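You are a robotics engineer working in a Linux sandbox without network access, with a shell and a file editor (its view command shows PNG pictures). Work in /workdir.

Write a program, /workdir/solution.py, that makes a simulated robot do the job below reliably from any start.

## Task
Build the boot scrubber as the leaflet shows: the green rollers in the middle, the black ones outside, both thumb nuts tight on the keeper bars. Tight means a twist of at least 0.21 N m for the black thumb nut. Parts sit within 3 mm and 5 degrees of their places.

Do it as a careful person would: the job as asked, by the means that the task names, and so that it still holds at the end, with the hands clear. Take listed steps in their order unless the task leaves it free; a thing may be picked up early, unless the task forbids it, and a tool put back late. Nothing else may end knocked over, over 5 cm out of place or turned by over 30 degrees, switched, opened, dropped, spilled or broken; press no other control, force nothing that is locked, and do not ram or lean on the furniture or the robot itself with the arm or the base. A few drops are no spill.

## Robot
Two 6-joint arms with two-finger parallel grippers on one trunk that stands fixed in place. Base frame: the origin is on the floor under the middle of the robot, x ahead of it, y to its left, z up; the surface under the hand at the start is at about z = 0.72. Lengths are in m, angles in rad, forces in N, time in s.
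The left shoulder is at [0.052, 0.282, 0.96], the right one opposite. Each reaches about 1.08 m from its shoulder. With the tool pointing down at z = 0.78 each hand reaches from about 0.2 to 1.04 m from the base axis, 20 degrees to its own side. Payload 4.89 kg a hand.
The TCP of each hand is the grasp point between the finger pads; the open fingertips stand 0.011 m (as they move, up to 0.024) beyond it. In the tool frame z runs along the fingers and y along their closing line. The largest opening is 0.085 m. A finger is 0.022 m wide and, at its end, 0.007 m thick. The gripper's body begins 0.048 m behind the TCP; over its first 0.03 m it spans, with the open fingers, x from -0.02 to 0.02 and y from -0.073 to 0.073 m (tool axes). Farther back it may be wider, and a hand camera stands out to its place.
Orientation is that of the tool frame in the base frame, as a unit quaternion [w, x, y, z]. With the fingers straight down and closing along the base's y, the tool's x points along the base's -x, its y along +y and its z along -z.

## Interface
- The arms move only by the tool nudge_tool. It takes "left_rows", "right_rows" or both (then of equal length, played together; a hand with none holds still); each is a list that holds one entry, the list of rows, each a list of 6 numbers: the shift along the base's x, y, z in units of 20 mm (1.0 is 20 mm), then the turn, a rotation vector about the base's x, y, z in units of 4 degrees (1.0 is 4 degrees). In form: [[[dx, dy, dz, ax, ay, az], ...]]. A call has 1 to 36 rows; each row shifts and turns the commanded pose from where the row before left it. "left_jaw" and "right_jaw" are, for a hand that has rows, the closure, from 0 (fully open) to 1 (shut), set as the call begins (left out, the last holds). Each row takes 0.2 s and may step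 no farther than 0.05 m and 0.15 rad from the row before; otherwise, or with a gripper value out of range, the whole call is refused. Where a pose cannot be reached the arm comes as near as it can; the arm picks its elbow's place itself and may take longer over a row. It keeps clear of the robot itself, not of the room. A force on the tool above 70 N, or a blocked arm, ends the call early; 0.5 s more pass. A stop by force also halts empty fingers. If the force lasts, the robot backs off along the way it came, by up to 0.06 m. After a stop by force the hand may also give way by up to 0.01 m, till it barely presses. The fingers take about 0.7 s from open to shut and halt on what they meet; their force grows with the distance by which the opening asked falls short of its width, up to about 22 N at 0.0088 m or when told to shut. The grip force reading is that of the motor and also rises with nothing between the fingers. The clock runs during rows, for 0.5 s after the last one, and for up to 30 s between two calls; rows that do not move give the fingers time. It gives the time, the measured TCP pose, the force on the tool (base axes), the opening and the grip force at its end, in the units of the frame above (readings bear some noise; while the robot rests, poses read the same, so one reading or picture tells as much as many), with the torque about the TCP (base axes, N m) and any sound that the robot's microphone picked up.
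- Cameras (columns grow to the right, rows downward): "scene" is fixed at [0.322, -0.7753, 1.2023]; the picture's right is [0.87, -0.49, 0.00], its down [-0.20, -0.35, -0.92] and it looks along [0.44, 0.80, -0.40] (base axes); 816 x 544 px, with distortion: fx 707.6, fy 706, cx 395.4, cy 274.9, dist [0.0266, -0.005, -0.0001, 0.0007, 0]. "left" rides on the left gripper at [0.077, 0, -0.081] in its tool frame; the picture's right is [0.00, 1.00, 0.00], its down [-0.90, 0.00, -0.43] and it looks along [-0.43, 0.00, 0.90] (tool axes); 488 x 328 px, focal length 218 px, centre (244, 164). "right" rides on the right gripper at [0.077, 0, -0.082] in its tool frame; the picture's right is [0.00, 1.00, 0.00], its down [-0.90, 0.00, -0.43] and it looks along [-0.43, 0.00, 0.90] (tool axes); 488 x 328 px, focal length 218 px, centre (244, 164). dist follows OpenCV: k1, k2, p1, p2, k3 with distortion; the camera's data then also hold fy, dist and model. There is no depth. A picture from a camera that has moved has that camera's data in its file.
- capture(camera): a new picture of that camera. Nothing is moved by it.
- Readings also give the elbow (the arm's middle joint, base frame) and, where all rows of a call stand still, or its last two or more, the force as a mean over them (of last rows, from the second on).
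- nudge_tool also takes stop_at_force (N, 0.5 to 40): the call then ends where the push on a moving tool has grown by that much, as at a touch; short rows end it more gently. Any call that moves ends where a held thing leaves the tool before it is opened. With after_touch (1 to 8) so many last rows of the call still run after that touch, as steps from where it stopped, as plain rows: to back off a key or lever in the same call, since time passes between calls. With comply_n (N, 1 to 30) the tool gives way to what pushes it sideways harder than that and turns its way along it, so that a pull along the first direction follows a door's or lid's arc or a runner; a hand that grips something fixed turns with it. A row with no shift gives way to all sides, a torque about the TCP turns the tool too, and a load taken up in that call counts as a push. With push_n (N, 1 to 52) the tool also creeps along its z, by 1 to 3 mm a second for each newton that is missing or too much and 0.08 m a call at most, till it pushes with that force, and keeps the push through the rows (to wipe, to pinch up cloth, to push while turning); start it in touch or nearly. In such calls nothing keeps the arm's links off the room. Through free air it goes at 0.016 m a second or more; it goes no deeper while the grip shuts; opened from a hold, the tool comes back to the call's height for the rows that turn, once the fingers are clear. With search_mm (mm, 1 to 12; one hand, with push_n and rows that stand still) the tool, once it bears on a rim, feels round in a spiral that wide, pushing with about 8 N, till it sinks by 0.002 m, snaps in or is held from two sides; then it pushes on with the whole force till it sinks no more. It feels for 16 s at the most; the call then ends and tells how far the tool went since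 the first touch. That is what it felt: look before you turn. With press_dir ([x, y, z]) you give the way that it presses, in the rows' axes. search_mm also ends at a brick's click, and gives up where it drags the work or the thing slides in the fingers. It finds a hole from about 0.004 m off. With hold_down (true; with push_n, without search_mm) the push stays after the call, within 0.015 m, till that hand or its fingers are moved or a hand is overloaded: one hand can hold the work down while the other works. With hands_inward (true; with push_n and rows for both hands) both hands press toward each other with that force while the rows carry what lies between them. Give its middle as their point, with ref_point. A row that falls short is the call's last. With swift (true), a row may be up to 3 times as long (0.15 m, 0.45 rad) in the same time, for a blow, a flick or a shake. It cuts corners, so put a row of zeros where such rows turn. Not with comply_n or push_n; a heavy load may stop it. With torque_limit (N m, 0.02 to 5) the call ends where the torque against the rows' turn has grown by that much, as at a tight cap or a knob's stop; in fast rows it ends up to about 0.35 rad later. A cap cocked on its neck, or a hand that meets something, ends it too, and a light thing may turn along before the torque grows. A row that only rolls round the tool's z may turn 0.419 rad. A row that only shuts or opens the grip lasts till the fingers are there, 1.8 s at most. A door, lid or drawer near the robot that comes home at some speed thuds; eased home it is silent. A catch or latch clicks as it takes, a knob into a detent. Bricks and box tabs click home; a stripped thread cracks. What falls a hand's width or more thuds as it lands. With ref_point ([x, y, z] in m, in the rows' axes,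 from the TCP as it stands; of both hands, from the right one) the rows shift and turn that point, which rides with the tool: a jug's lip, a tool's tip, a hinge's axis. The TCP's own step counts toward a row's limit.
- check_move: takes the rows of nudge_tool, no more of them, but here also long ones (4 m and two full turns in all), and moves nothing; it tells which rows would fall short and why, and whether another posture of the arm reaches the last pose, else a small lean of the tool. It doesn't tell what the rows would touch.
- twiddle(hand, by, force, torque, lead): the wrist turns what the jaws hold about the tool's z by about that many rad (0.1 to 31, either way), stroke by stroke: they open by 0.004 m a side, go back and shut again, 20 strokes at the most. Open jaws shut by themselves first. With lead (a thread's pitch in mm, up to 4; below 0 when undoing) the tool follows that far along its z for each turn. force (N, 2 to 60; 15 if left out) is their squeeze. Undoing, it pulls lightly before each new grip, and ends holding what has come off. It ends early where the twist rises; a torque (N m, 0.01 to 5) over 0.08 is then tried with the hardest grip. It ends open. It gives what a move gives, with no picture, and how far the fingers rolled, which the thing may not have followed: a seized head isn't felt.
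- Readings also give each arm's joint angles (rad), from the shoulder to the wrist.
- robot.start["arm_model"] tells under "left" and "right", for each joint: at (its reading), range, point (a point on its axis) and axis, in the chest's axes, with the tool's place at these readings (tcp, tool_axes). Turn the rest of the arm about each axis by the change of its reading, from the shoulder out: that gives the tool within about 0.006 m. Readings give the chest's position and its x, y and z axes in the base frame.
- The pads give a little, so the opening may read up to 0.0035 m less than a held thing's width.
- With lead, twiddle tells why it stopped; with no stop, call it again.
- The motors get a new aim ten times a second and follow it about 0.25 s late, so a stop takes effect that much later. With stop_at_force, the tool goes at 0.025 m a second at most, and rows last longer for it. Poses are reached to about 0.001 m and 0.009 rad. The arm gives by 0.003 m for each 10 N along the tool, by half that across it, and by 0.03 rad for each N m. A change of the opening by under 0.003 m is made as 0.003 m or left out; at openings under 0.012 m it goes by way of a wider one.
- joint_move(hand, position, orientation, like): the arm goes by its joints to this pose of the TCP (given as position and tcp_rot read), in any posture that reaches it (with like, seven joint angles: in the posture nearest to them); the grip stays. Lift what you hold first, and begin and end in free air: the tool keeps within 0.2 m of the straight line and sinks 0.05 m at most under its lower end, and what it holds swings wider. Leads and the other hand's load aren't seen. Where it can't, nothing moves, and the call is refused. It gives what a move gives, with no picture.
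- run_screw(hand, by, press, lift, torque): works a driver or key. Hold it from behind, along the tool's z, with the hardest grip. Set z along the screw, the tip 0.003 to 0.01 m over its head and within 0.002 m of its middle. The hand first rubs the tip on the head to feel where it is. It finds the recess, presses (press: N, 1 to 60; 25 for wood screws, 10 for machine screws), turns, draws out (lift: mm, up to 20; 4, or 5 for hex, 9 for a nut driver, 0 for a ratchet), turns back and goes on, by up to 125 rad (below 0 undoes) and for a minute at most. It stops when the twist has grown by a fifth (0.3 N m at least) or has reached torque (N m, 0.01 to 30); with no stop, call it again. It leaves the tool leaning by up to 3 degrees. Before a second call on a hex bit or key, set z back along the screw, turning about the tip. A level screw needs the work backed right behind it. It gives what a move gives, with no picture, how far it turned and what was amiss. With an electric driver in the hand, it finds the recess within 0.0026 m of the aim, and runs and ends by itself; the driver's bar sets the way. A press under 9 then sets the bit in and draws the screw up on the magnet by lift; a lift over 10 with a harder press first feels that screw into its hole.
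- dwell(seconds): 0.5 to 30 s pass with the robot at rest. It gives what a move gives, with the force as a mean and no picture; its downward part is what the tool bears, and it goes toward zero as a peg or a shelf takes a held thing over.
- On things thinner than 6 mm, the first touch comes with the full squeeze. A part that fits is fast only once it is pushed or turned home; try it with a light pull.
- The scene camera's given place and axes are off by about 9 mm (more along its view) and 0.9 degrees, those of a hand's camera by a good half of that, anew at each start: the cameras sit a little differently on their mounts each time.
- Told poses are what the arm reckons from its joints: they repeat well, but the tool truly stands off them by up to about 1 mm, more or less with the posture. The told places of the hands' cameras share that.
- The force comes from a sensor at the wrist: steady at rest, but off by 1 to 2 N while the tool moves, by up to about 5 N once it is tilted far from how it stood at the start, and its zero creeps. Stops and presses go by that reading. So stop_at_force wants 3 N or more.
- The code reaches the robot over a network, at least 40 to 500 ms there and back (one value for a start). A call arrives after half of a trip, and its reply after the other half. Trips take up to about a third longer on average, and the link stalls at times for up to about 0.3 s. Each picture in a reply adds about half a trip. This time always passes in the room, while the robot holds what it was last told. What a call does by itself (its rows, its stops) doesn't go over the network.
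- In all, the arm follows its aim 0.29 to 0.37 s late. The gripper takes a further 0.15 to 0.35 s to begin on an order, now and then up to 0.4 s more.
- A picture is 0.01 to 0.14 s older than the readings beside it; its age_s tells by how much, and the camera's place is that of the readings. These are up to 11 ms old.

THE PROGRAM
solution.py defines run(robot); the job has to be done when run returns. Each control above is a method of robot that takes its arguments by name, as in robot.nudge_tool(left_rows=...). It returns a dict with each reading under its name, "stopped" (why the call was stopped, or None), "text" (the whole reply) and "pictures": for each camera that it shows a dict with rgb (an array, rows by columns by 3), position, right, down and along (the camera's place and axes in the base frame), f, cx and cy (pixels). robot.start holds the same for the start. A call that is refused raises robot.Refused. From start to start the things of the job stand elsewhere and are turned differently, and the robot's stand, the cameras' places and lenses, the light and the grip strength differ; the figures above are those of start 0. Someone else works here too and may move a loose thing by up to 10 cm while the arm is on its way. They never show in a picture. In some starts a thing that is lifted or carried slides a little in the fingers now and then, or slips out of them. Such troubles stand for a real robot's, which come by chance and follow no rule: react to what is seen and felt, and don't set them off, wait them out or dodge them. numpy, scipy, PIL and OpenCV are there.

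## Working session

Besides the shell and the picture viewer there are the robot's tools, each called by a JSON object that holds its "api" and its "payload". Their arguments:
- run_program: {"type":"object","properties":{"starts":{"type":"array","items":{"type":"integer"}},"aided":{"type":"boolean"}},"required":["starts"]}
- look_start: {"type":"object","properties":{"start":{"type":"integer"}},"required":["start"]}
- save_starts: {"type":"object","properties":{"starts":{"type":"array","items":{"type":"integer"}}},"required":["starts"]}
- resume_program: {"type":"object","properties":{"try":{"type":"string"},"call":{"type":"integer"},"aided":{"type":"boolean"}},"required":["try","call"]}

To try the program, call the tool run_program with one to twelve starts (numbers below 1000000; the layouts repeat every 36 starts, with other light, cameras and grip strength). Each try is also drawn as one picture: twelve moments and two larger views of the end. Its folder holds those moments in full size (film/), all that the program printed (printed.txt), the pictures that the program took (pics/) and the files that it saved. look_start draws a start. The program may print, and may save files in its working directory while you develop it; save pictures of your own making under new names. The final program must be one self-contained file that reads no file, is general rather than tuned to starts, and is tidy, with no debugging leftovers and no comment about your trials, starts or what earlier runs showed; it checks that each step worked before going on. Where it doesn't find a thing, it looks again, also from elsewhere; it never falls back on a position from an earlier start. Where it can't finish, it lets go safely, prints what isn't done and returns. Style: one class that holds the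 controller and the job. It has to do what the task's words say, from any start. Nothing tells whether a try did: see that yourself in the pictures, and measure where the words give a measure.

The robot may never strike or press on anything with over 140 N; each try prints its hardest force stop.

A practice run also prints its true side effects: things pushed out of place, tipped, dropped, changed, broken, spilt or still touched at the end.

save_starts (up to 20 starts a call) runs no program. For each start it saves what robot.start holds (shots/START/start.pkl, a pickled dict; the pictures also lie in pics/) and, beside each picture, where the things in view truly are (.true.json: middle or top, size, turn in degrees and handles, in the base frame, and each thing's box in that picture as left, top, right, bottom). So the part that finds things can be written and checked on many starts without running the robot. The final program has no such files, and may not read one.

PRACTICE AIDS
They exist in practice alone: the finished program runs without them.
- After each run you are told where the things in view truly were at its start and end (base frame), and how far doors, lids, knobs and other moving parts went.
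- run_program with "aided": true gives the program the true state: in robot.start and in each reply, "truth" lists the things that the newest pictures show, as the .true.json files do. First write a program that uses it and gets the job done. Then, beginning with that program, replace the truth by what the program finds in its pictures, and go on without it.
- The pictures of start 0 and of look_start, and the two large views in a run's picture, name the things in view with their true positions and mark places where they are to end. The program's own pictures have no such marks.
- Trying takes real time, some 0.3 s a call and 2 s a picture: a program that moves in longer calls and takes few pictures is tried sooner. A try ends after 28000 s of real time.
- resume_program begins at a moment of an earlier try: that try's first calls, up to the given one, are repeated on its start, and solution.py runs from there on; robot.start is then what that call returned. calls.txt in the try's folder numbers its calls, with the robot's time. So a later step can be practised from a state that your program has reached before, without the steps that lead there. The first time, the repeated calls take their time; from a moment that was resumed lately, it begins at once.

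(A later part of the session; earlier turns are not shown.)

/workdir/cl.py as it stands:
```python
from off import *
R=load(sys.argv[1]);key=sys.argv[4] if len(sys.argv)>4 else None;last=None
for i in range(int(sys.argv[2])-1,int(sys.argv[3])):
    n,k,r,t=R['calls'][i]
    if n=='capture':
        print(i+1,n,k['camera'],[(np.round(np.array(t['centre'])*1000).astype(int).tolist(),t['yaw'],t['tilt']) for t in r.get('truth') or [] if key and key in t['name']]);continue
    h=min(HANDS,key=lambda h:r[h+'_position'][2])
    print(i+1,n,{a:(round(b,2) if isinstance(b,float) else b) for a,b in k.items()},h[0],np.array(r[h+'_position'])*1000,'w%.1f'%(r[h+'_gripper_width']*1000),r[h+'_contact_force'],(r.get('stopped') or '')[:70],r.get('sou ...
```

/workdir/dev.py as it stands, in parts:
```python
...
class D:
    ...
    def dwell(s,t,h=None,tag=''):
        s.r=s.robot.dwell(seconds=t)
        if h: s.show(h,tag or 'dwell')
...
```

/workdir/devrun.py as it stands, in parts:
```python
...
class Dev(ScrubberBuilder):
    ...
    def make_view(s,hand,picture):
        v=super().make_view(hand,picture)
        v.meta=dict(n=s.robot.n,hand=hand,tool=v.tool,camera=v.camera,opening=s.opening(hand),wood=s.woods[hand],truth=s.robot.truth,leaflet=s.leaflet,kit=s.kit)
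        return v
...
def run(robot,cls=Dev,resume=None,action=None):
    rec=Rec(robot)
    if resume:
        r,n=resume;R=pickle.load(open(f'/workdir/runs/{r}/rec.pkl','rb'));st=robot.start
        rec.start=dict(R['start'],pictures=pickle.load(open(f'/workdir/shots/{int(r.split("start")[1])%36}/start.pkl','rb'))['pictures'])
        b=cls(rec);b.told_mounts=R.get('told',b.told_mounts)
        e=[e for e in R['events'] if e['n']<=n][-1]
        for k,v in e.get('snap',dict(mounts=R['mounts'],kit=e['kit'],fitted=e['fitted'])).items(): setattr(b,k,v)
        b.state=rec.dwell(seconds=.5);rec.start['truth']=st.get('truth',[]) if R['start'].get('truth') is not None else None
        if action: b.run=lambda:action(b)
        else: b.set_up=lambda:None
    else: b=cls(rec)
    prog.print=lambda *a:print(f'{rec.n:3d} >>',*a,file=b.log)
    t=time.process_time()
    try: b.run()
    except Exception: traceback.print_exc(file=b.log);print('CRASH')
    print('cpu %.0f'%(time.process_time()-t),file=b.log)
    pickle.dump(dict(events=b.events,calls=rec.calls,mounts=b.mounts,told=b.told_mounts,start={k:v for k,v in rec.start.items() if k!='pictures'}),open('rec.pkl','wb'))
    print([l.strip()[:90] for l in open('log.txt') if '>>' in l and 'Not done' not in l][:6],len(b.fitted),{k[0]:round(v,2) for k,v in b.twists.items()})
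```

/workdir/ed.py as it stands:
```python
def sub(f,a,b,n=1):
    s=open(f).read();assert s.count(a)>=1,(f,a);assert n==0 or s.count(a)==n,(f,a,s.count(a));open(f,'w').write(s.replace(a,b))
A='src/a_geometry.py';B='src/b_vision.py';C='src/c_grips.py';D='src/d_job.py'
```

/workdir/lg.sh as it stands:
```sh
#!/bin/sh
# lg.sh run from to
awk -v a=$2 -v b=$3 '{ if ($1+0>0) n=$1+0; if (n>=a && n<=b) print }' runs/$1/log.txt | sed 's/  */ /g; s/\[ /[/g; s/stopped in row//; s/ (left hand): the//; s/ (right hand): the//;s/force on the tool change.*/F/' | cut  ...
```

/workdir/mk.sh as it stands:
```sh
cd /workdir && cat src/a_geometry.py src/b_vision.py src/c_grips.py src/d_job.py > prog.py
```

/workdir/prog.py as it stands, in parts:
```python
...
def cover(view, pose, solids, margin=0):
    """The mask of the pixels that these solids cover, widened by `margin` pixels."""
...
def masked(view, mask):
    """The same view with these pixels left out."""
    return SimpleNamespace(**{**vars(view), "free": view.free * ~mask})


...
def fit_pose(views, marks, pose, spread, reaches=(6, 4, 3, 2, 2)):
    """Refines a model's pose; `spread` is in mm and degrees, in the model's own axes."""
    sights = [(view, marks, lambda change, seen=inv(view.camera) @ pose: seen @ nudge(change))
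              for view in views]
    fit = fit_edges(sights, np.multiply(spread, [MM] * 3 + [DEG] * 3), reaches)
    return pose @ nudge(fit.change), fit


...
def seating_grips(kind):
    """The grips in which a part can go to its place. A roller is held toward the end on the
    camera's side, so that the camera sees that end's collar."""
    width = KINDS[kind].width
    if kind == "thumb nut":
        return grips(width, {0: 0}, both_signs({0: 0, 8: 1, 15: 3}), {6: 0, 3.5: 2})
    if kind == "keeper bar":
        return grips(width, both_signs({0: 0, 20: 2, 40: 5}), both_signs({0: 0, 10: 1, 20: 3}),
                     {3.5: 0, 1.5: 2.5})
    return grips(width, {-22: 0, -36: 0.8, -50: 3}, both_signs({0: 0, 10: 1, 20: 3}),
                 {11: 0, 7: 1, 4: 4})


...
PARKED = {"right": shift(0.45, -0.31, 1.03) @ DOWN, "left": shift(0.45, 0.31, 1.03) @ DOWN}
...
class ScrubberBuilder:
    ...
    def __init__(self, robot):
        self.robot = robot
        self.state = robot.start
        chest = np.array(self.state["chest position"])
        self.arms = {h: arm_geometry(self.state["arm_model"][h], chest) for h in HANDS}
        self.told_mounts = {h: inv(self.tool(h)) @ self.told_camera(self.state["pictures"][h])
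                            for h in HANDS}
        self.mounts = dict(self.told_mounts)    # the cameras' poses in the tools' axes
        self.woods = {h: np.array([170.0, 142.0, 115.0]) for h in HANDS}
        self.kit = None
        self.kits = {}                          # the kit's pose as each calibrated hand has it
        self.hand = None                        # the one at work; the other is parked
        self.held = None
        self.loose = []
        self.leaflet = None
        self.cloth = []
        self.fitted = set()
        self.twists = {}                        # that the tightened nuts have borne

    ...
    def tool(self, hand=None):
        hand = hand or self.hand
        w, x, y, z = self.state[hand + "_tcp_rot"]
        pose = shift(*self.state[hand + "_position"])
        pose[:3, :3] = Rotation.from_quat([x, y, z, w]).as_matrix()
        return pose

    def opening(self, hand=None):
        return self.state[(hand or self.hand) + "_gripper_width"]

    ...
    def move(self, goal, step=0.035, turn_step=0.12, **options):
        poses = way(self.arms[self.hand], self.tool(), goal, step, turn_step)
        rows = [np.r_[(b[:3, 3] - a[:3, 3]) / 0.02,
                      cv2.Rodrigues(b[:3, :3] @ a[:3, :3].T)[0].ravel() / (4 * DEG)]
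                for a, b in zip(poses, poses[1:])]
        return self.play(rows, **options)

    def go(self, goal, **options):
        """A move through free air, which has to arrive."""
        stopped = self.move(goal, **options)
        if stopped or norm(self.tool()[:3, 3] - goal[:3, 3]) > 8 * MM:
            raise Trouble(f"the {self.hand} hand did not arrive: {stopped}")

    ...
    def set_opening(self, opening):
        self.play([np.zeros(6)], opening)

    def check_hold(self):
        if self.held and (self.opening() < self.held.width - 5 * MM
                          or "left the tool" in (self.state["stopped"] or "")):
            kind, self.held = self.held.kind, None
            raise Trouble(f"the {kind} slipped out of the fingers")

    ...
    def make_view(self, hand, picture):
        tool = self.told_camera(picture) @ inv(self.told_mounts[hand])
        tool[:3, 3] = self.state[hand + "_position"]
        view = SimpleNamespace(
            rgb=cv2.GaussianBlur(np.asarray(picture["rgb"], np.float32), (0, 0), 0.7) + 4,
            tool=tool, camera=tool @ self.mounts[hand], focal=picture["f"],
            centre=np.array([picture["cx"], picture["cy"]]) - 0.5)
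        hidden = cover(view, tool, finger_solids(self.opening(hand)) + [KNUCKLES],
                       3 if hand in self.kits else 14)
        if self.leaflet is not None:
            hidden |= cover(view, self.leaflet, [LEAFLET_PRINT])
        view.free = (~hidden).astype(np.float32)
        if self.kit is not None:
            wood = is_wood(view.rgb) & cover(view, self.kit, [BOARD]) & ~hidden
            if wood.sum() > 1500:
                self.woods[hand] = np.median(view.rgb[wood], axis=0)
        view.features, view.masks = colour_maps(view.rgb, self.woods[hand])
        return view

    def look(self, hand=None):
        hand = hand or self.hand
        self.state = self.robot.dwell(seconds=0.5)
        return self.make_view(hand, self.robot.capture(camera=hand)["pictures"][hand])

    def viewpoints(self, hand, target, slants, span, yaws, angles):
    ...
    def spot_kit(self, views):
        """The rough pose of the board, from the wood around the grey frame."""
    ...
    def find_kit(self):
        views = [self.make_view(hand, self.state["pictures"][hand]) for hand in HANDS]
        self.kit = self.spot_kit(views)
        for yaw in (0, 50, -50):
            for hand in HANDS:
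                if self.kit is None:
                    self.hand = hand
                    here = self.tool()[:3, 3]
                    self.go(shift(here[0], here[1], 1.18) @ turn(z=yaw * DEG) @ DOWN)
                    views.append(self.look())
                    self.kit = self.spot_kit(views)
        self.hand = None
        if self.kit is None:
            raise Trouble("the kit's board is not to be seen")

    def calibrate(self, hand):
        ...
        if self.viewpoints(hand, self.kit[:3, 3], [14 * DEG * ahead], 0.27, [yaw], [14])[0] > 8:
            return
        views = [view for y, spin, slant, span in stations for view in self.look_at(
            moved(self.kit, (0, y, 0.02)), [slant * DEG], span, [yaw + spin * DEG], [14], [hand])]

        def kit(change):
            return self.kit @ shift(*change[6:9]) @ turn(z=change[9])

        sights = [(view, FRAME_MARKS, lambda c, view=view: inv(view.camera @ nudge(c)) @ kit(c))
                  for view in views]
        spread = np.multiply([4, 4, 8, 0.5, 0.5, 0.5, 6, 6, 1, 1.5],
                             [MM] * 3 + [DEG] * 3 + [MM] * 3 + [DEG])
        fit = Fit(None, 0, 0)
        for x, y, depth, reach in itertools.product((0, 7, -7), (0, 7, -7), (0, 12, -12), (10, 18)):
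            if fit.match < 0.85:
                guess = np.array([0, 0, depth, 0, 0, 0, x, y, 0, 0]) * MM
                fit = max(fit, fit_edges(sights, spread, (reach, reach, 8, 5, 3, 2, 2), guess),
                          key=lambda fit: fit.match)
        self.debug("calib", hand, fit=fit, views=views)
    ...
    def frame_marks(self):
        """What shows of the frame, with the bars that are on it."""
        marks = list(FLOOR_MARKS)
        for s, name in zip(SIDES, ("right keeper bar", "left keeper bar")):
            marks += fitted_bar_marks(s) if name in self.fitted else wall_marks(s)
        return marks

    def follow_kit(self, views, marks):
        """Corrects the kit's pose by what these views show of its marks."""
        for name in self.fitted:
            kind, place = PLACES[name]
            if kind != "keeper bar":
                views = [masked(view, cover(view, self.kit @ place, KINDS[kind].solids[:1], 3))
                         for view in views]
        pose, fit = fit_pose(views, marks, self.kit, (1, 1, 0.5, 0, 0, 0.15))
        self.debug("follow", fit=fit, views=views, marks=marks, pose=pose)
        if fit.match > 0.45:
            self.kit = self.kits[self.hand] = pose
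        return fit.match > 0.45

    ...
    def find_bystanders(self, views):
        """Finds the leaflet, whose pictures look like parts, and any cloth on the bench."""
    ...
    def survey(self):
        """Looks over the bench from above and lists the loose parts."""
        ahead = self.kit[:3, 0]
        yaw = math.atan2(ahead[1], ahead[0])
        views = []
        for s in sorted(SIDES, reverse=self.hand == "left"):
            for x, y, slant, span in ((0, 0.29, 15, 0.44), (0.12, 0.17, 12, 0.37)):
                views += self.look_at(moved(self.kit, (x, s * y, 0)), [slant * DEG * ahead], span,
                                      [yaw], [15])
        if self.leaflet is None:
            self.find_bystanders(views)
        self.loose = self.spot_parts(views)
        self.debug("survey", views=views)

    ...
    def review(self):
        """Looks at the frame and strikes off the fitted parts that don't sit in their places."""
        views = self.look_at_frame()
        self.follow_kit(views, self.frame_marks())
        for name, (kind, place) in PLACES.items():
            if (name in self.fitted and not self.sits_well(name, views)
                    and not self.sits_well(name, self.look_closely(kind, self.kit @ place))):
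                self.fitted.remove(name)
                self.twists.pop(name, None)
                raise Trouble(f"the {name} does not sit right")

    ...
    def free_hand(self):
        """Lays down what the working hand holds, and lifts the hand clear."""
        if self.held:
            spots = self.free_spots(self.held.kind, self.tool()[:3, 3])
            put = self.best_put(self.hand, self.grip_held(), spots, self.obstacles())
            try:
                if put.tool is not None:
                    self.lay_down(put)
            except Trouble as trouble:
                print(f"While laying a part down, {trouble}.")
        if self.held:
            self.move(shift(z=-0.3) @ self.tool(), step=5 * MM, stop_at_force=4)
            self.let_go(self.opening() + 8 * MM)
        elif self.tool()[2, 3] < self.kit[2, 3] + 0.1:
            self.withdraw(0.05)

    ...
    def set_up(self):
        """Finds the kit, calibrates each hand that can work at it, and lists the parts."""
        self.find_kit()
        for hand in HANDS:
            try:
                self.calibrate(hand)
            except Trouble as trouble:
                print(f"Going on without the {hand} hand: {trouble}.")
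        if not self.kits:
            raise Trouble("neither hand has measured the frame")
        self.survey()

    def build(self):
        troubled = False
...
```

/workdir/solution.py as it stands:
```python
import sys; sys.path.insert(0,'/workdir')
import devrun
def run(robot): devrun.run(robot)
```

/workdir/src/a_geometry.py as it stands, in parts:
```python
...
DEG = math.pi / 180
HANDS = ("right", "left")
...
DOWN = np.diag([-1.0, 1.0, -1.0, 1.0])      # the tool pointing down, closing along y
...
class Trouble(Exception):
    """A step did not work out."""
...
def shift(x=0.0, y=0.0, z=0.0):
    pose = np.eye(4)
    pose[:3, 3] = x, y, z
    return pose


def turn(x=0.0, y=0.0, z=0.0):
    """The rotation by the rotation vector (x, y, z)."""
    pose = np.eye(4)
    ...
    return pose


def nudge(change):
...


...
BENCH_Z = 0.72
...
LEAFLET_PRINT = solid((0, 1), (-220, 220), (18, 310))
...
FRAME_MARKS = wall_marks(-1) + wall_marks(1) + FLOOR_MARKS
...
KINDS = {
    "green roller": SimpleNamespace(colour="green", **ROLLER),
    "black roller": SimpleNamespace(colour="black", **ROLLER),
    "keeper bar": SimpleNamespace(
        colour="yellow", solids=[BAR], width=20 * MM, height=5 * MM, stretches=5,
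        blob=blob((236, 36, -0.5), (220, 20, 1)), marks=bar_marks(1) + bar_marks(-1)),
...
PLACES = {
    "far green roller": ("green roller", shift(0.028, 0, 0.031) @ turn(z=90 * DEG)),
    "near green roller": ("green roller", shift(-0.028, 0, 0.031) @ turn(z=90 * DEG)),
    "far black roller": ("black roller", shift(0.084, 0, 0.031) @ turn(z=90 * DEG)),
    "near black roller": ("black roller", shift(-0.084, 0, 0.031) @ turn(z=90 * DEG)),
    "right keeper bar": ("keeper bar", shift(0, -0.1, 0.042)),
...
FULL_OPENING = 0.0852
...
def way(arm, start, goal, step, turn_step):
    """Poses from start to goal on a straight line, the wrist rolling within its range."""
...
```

```bash
cd /workdir && python3 - <<'E'
from ed import *
sub(D,'''        self.hand = None                        # the one at work; the other is parked''','''        self.hand = HANDS[0]                    # the one at work; the other is parked''')
sub(D,'''        if self.leaflet is not None:
            hidden |= cover(view, self.leaflet, [LEAFLET_PRINT])
''','')
sub(D,'''        self.state = self.robot.dwell(seconds=0.5)
        return''','''        self.state = self.robot.dwell(seconds=0.5)
        self.check_hold()
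        return''')
sub(D,'''        views = [self.make_view(hand, self.state["pictures"][hand]) for hand in HANDS]
        self.kit = self.spot_kit(views)
        for yaw in (0, 50, -50):
            for hand in HANDS:
                if self.kit is None:
                    self.hand = hand
                    here = self.tool()[:3, 3]
                    self.go(shift(here[0], here[1], 1.18) @ turn(z=yaw * DEG) @ DOWN)
                    views.append(self.look())
                    self.kit = self.spot_kit(views)
        self.hand = None
        if self.kit is None:
            raise Trouble("the kit's board is not to be seen")
''','''        """Looks for the board from where the hands are, then from higher up and to the sides."""
        views = [self.look(hand) for hand in HANDS]
        kit = self.spot_kit(views)
        for yaw, hand in itertools.product((0, 50, -50), HANDS):
            if kit is None:
                self.hand = hand
                self.go(shift(z=0.12) @ PARKED[hand] @ turn(z=yaw * DEG), opening=FULL_OPENING)
                views.append(self.look())
                kit = self.spot_kit(views)
        if kit is None:
            raise Trouble("the kit's board is not to be seen")
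        self.kit = kit
''')
sub(D,'''        sights = [(view, FRAME_MARKS, lambda c, view=view: inv(view.camera @ nudge(c)) @ kit(c))
                  for view in views]
''','''        marks = self.frame_marks()
        sights = [(view, marks, lambda c, view=view: inv(view.camera @ nudge(c)) @ kit(c))
                  for view in self.without_fitted(views)]
''')
sub(D,'''    def follow_kit(self, views, marks):
        """Corrects the kit's pose by what these views show of its marks."""
        for name in self.fitted:
            kind, place = PLACES[name]
            if kind != "keeper bar":
                views = [masked(view, cover(view, self.kit @ place, KINDS[kind].solids[:1], 3))
                         for view in views]
        pose, fit = fit_pose(views, marks, self.kit, (1, 1, 0.5, 0, 0, 0.15))
''','''    def without_fitted(self, views):
        """The views without the fitted rollers and nuts, which hide some of the frame."""
        for kind, place in (PLACES[name] for name in self.fitted):
            if kind != "keeper bar":
                views = [masked(view, cover(view, self.kit @ place, KINDS[kind].solids[:1], 3))
                         for view in views]
        return views

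    def follow_kit(self, views, marks):
        """Corrects the kit's pose by what these views show of its marks, if they show them."""
        pose, fit = fit_pose(self.without_fitted(views), marks, self.kit, (1, 1, 0.5, 0, 0, 0.15))
''')
sub(D,'''        if self.leaflet is None:
            self.find_bystanders(views)
''','''        self.find_bystanders(views)
''')
sub(D,'''            if kind == "keeper bar":
                aside += self.kit[:3, 1] * math.copysign(0.04, place[1, 3])
''','''            outboard = self.kit[:3, 1] * np.sign(place[1, 3])
            if "roller" not in kind and outboard @ tool[:3, 0] < 0.5:
                aside += 0.04 * outboard
''')
sub(D,'''        self.follow_kit(views, self.frame_marks())
        for name, (kind, place) in PLACES.items():''','''        if not self.follow_kit(views, self.frame_marks()):
            self.kits = {}
            raise Trouble("the frame is not seen where it was")
        for name, (kind, place) in PLACES.items():''')
sub(D,'''        elif self.tool()[2, 3] < self.kit[2, 3] + 0.1:''','''        elif self.tool()[2, 3] < BENCH_Z + 0.11:''')
sub(D,'''                if not self.kits:
                    self.set_up()
                elif troubled:
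                    self.review()
''','''                if not self.kits:
                    self.set_up()
                if troubled:
                    self.review()
''')
E
sh mk.sh
cat > chaos.py <<'E'
from devrun import *
import random,devrun
class Chaos(Dev):
    plan_drops={'roller':2,'bar':2,'nut':3}
    def __init__(s,robot):
        super().__init__(robot);s.left=dict(s.plan_drops);s.rng=random.Random(int(abs(s.tool('left')[0,3])*1e4));prog.MOST_STEPS=45;s.seating=False
    def seat(s,put):
        s.seating=True
        try: return super().seat(put)
        finally: s.seating=False
    def travel(s,goal,opening=None):
        k=s.held and s.held.kind.split()[-1]
        if s.seating and k and s.left[k]>0 and s.rng.random()<.7:
            s.left[k]-=1;f=s.rng.uniform(.5,1);a=s.tool();z=max(a[2,3],goal[2,3],s.kit[2,3]+.1)
            a=shift(z=z-a[2,3])@a;g=shift(z=z-goal[2,3])@goal
            P=way(s.arms[s.hand],a,g,.01,.05);i=int(f*(len(P)-1));j=max(0,i-4)
            s.go(a,step=.025);s.go(P[j],step=.025);w=s.opening();s.held=None;s.move(P[i],step=.02,opening=w+.012);s.set_opening(w+.012)
            print(s.robot.n,'DROP',k,(inv(s.kit)@s.tool())[:3,3]*1000,file=s.log)
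            raise Trouble('chaos')
        return super().travel(goal,opening)
def run(robot): devrun.run(robot,Chaos)
E
sed -i "s/if '>>' in l and 'Not done' not in l\]\[:6\]/if '>>' in l and 'Not done' not in l and 'chaos' not in l][:7]/" devrun.py
printf "import sys; sys.path.insert(0,'/workdir')\nimport chaos\ndef run(robot): chaos.run(robot)\n" > solution.py; python3 -c "import chaos"
```

```text
(no output)
```

{"api": "run_program", "payload": {"starts": [12,17,19,20], "aided": true}}

```text
start 12: the program ran to its end; ended at 1439 s after 590 calls; force stops 0; side effects: none; picture: runs/021_start12/film.png
truly, at the start (base frame, m): black brush roller middle [0.723, 0.156, 0.754], turned 0.0 degrees; green brush roller middle [0.723, 0.218, 0.754], turned 0.0 degrees; green brush roller middle [0.723, -0.176, 0.754], turned 0.0 degrees; black brush roller middle [0.723, -0.238, 0.754], turned 0.0 degrees; yellow keeper bar middle [0.723, 0.28, 0.738], turned -90.0 degrees; yellow keeper bar middle [0.723, -0.3, 0.738], turned -90.0 degrees; black thumb nut middle [0.661, 0.348, 0.74], turned -165.0 degrees; black thumb nut middle [0.808, -0.379, 0.74], turned -33.0 degrees; blue work t-shirt middle [0.805, 0.502, 0.774], its own corners (two of the hem, then the upper outer ends) [[0.844, 0.581, 0.722], [0.803, 0.538, 0.721], [0.751, 0.586, 0.746], [0.787, 0.58, 0.721]], the middle of its top edge [0.797, 0.486, 0.813], 10% lying open; boot scrubber frame middle [0.723, -0.01, 0.763], turned -90.0 degrees; boot scrubber kit board middle [0.713, -0.01, 0.739], turned -90.0 degrees
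truly, at the end (base frame, m): black brush roller middle [0.639, -0.011, 0.763], turned 90.0 degrees; green brush roller middle [0.696, -0.011, 0.763], turned 90.0 degrees; green brush roller middle [0.752, -0.011, 0.763], turned 90.0 degrees; black brush roller middle [0.808, -0.011, 0.763], turned 90.0 degrees; yellow keeper bar middle [0.724, 0.089, 0.774], turned -90.0 degrees; yellow keeper bar middle [0.724, -0.111, 0.774], turned -90.0 degrees; black thumb nut middle [0.724, 0.089, 0.788], turned 160.0 degrees; black thumb nut middle [0.724, -0.111, 0.788], turned -46.0 degrees
['196 >> Trying again: the far green roller does not go into its place.', '590 >> Built; both thumb nuts bore 0.28 N m.'] 8 {'l': 0.28, 'r': 0.28}

start 17: the program ran to its end; ended at 1691 s after 718 calls; force stops 0; side effects: none; picture: runs/021_start17/film.png
truly, at the start (base frame, m): black brush roller middle [0.773, 0.106, 0.754], turned 0.0 degrees; green brush roller middle [0.773, 0.168, 0.754], turned 0.0 degrees; green brush roller middle [0.773, -0.226, 0.754], turned 0.0 degrees; black brush roller middle [0.773, -0.288, 0.754], turned 0.0 degrees; yellow keeper bar middle [0.773, 0.23, 0.738], turned -90.0 degrees; yellow keeper bar middle [0.773, -0.35, 0.738], turned -90.0 degrees; black thumb nut middle [0.924, 0.182, 0.728], turned 68.0 degrees; black thumb nut middle [0.796, -0.418, 0.74], turned 44.0 degrees; boot scrubber frame middle [0.773, -0.06, 0.763], turned -90.0 degrees; boot scrubber kit board middle [0.763, -0.06, 0.739], turned -90.0 degrees
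truly, at the end (base frame, m): black brush roller middle [0.688, -0.06, 0.763], turned -90.0 degrees; green brush roller middle [0.745, -0.06, 0.763], turned -90.0 degrees; green brush roller middle [0.801, -0.061, 0.763], turned 90.0 degrees; black brush roller middle [0.856, -0.061, 0.763], turned 90.0 degrees; yellow keeper bar middle [0.774, 0.04, 0.774], turned -90.0 degrees; yellow keeper bar middle [0.773, -0.16, 0.774], turned -90.0 degrees; black thumb nut middle [0.773, 0.04, 0.788], turned 17.0 degrees; black thumb nut middle [0.773, -0.16, 0.788], turned 43.0 degrees
['509 >> Trying again: the thumb nut no longer lies where it was.', '718 >> Built; both thumb nuts bore 0.28 N m.'] 8 {'l': 0.28, 'r': 0.28}

start 19: the program ran to its end; ended at 865 s after 484 calls; force stops 0; side effects: boot bar1 is still touched; picture: runs/021_start19/film.png
truly, at the start (base frame, m): black brush roller middle [0.723, 0.106, 0.754], turned 0.0 degrees; green brush roller middle [0.723, 0.168, 0.754], turned 0.0 degrees; green brush roller middle [0.723, -0.226, 0.754], turned 0.0 degrees; black brush roller middle [0.723, -0.288, 0.754], turned 0.0 degrees; yellow keeper bar middle [0.723, 0.23, 0.738], turned -90.0 degrees; yellow keeper bar middle [0.723, -0.35, 0.738], turned -90.0 degrees; black thumb nut middle [0.88, 0.163, 0.728], turned 17.0 degrees; black thumb nut middle [0.78, -0.474, 0.728], turned 62.0 degrees; boot scrubber frame middle [0.723, -0.06, 0.763], turned -90.0 degrees; boot scrubber kit board middle [0.713, -0.06, 0.739], turned -90.0 degrees; blue work t-shirt middle [0.805, 0.452, 0.774], its own corners (two of the hem, then the upper outer ends) [[0.844, 0.531, 0.722], [0.803, 0.488, 0.721], [0.751, 0.536, 0.746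], [0.787, 0.53, 0.721]], the middle of its top edge [0.797, 0.436, 0.813], 10% lying open
truly, at the end (base frame, m): black brush roller middle [0.639, -0.06, 0.763], turned 90.0 degrees; green brush roller middle [0.694, -0.059, 0.763], turned -90.0 degrees; green brush roller middle [0.751, -0.06, 0.763], turned 90.0 degrees; black brush roller middle [0.807, -0.061, 0.763], turned 90.0 degrees; yellow keeper bar middle [0.722, 0.04, 0.774], turned -90.0 degrees; yellow keeper bar middle [0.679, -0.201, 0.761], turned 10.0 degrees; black thumb nut middle [0.78, -0.474, 0.728], turned 62.0 degrees; boot scrubber frame middle [0.723, -0.06, 0.763], turned -90.0 degrees; boot scrubber kit board middle [0.713, -0.06, 0.739], turned -90.0 degrees; boot scrubber leaflet middle [1.028, -0.117, 0.853], turned -98.0 degrees
['331 >> Trying again: the keeper bar slipped out of the fingers.', '373 >> A keeper bar was laid handier.', '483 >> Trying again: the keeper bar is not seen as it should lie in the fingers.', '484 >> Stopped: the keeper bar slipped out of the fingers.'] 5 {}

start 20: the program ran to its end; ended at 1574 s after 698 calls; force stops 0; side effects: none; picture: runs/021_start20/film.png
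truly, at the start (base frame, m): black brush roller middle [0.773, 0.106, 0.754], turned 0.0 degrees; green brush roller middle [0.773, 0.168, 0.754], turned 0.0 degrees; green brush roller middle [0.773, -0.226, 0.754], turned 0.0 degrees; black brush roller middle [0.773, -0.288, 0.754], turned 0.0 degrees; yellow keeper bar middle [0.826, 0.253, 0.738], turned 103.0 degrees; yellow keeper bar middle [0.773, -0.35, 0.738], turned -90.0 degrees; black thumb nut middle [0.931, 0.108, 0.728], turned -93.0 degrees; black thumb nut middle [0.794, -0.433, 0.74], turned 59.0 degrees; blue work t-shirt middle [0.855, 0.452, 0.774], its own corners (two of the hem, then the upper outer ends) [[0.894, 0.531, 0.722], [0.853, 0.487, 0.721], [0.801, 0.536, 0.746], [0.837, 0.53, 0.721]], the middle of its top edge [0.847, 0.436, 0.813], 10% lying open; boot scrubber frame middle [0.773, -0.06, 0.763], turned -90.0 degrees; boot scrubber kit board middle [0.763, -0.06, 0.739], turned -90.0 degrees
truly, at the end (base frame, m): black brush roller middle [0.689, -0.06, 0.763], turned -90.0 degrees; green brush roller middle [0.745, -0.059, 0.763], turned -90.0 degrees; green brush roller middle [0.801, -0.061, 0.763], turned -90.0 degrees; black brush roller middle [0.857, -0.062, 0.763], turned 90.0 degrees; yellow keeper bar middle [0.773, 0.04, 0.774], turned 90.0 degrees; yellow keeper bar middle [0.773, -0.16, 0.774], turned -90.0 degrees; black thumb nut middle [0.773, 0.04, 0.788], turned -107.0 degrees; black thumb nut middle [0.773, -0.16, 0.788], turned 62.0 degrees
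['698 >> Built; both thumb nuts bore 0.28 N m.'] 8 {'l': 0.28, 'r': 0.28}
```

```bash
cd /workdir; for r in 12 17 19 20; do grep DROP runs/021_start$r/log.txt | sed 's/  */ /g; s/DROP //' | tr '\n' ';'; echo; done; python3 sm.py 021_start12 | grep -v chaos | cut -c1-170 | head -20; sh lg.sh 021_start19 465 490 | grep -v "sits\|Not done"| cut -c1-200; python3 cl.py 021_start19 476 484 bar
```

```text
78 roller [ 6.3 -113.4 100. ];117 roller [ 14.3 116.2 100.3];380 bar [ -14.9 -215. 99.6];
114 roller [-26.3 125.6 100.1];237 roller [-78.3 81.6 100.1];311 bar [ -28.6 -149. 100.3];350 bar [-19.1 196.7 99.7];553 nut [ 71.5 -221.4 102.2];596 nut [ 44.7 -148.3 102.3];639 nut [ 46.9 -152.1 102.6];
78 roller [ 3.2 -119. 99.9];118 roller [ 21.1 -92.8 100.1];296 bar [ -27.8 -149. 100. ];390 bar [ -38.2 -138. 99.7];
78 roller [ 15.5 -94.9 100.3];154 roller [-25.5 141.3 100.6];347 bar [ -9.3 183.4 100.4];387 bar [-25.7 148.7 100.4];466 nut [ 81.2 145.2 102.9];520 nut [ 22.3 117.4 109.6];563 nut [ 49.4 146. 102.6];
== runs/021_start12
162 t286 l insert green roller h8.6 F[-3.5, 4.0, 3.8] T[-0.26, -0.06, -0.26] w37.2 g36.6   7   
166 t291 l held green roller m0.64 n69 d[-1.3 0.9 0.1][0. 0. -0.4] err[0.9 -3.7 -16.1] dyaw 0.9 other 0.71 [-2.7 1. 2.6] -6 start err[0. -4.9 -16.1] dyaw 1.2
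172 t300 l insert green roller h10.3 F[-0.2, 0.4, 1.6] T[-0.09, 0.03, -0.03] w36.9 g36.3   7   
173 t308 l search green roller h5.8 F[-1.2, 0.8, 1.6] T[0.04, 0.0, -0.09] w36.5 g36.2   2 (left hand): it sank and bears again, or is
177 t313 l held green roller m0.61 n69 d[-0.7 -0.6 0.1][0. 0. 0.3] err[0.4 -3.2 -13.3] dyaw -0.0 other 0.70 [-1.6 -0.5 2.1] -6 start err[0.9 -3.9 -13.4] dyaw -0.3
183 t321 l insert green roller h12.8 F[-0.6, 1.4, 2.5] T[-0.19, 0.03, -0.08] w36.5 g35.4   6   
184 t330 l search green roller h7.5 F[-0.4, 0.4, 0.8] T[0.0, 0.04, -0.05] w36.5 g35.6   2 (left hand): it sank and bears again, or is
188 t334 l held green roller m0.59 n67 d[1.3 0.1 -0. ][0. -0. -0.1] err[0.1 -4.9 -15.8] dyaw -0.1 other 0.69 [-0.1 0.3 -4.1] -6 start err[-0.1 -3.6 -15.8] dyaw -0.0
194 t343 l insert green roller h12.5 F[-0.2, -0.1, 0.9] T[0.03, -0.07, -0.04] w36.5 g36.1   5   
195 t356 l search green roller h2.5 F[0.1, -0.3, 1.0] T[0.02, -0.01, -0.01] w36.5 g36.0   2 (left hand): it sank and bears again, or is
196 >> Trying again: the far green roller does not go into its place.
489 t927 l held thumb nut m0.91 n33 d[-1.6 -0. -2.4][0. 0.6 -0. ] err[-1.5 0.2 2.8] tilt 1/2 other 0.93 [-0.2 -0. -4.2] -1 start err[0.1 -0.1 5.1] tilt 0/2
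495 t935 l insert thumb nut h2.5 F[0.2, -0.3, 0.3] T[-0.01, 0.06, 0.01] w26.8 g39.8   9   
499 t939 l held thumb nut m0.93 n32 d[0.4 -0. -0.9][-0. 0.3 0. ] err[-1.5 -0.2 2.4] tilt 0/0 other 0.93 [0.4 -0.1 -0.9] 1 start err[-1.8 -0.1 3.3] tilt 0/0
505 t948 l insert thumb nut h1.8 F[0.0, 0.4, 0.1] T[-0.06, 0.05, 0.01] w26.8 g40.1   9   
467 t842 r entry right keeper bar
468 t843 r insert keeper bar h28.9 F[0.4, -0.8, 0.5] T[-0.04, 0.02, -0.05] w22.1 g39.1  5 F
472 t847 r held keeper bar m0.67 n113 d[-0. -0. 0.7][-0. -0.6 0.1] err[14.1 0.6 -0.2] dyaw -1.8 tilt 0/49 other 0.69 [2.2 -0. 0.8] -1 start err[14.2 0.6 -0.9] dyaw -1.9 tilt 0/49
472 t847 r follow m0.94 n61 d[-0.3 0.1 0. ][0. 0. 0.] err[-0.4 -0.3 0.1] -0.06
477 t853 r entry right keeper bar
478 t854 r insert keeper bar h29.7 F[0.2, -1.6, 0.2] T[-0.04, -0.01, -0.05] w22.1 g39.0  4 F
479 t857 r search keeper bar h24.4 F[-0.4, -1.0, 0.3] T[0.0, 0.01, -0.01] w22.1 g38.3  2 (right hand): it sank and bears again, or i
483 t861 r held keeper bar m0.67 n112 d[-0. 0. 0.1][-0. -0.2 0.1] err[13.7 0.3 0.2] dyaw -0.9 tilt 0/49 other 0.69 [2.1 0. 0.1] -0 start err[13.7 0.3 0.1] dyaw -0.9 tilt 0/49
483 >> Trying again: the keeper bar is not seen as it should lie in the fingers.
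484 >> Stopped: the keeper bar slipped out of the fingers.
cpu 62
476 nudge_tool {} r [ 707.7 -160.6  814.3] w22.1 [0.1, -1.0, 0.1]  
477 nudge_tool {} r [ 707.3 -160.7  814.1] w22.1 [1.6, -2.4, 2.5]  
478 nudge_tool {'stop_at_force': 5} r [ 707.7 -161.4  813.4] w22.1 [0.2, -1.6, 0.2] stopped in row 4 (right hand): the force on the tool changed by as muc 
479 nudge_tool {'push_n': 8, 'search_mm': 4, 'press_dir': [0, 0, -1]} r [ 707.2 -165.7  808.1] w22.1 [-0.4, -1.0, 0.3] stopped in row 2 (right hand): it sank and bears again, or is held fro 
480 nudge_tool {} r [ 707.3 -165.3  843.7] w22.1 [-0.3, 0.0, -0.9]  
481 nudge_tool {} r [ 677.9 -201.1  819.8] w22.1 [0.4, 0.2, -0.7]  
482 dwell {'seconds': 0.5} r [ 677.8 -201.   819.6] w22.1 [0.4, -0.1, -0.8]  
483 capture right [([722, 40, 774], -90.0, 0), ([679, -201, 810], 91.0, 49)]
484 nudge_tool {'stop_at_force': 4} r [ 678.1 -201.   767.8] w12.0 [0.1, 0.1, -1.2] stopped in row 13 (right hand): the force on the tool changed by as mu 
```

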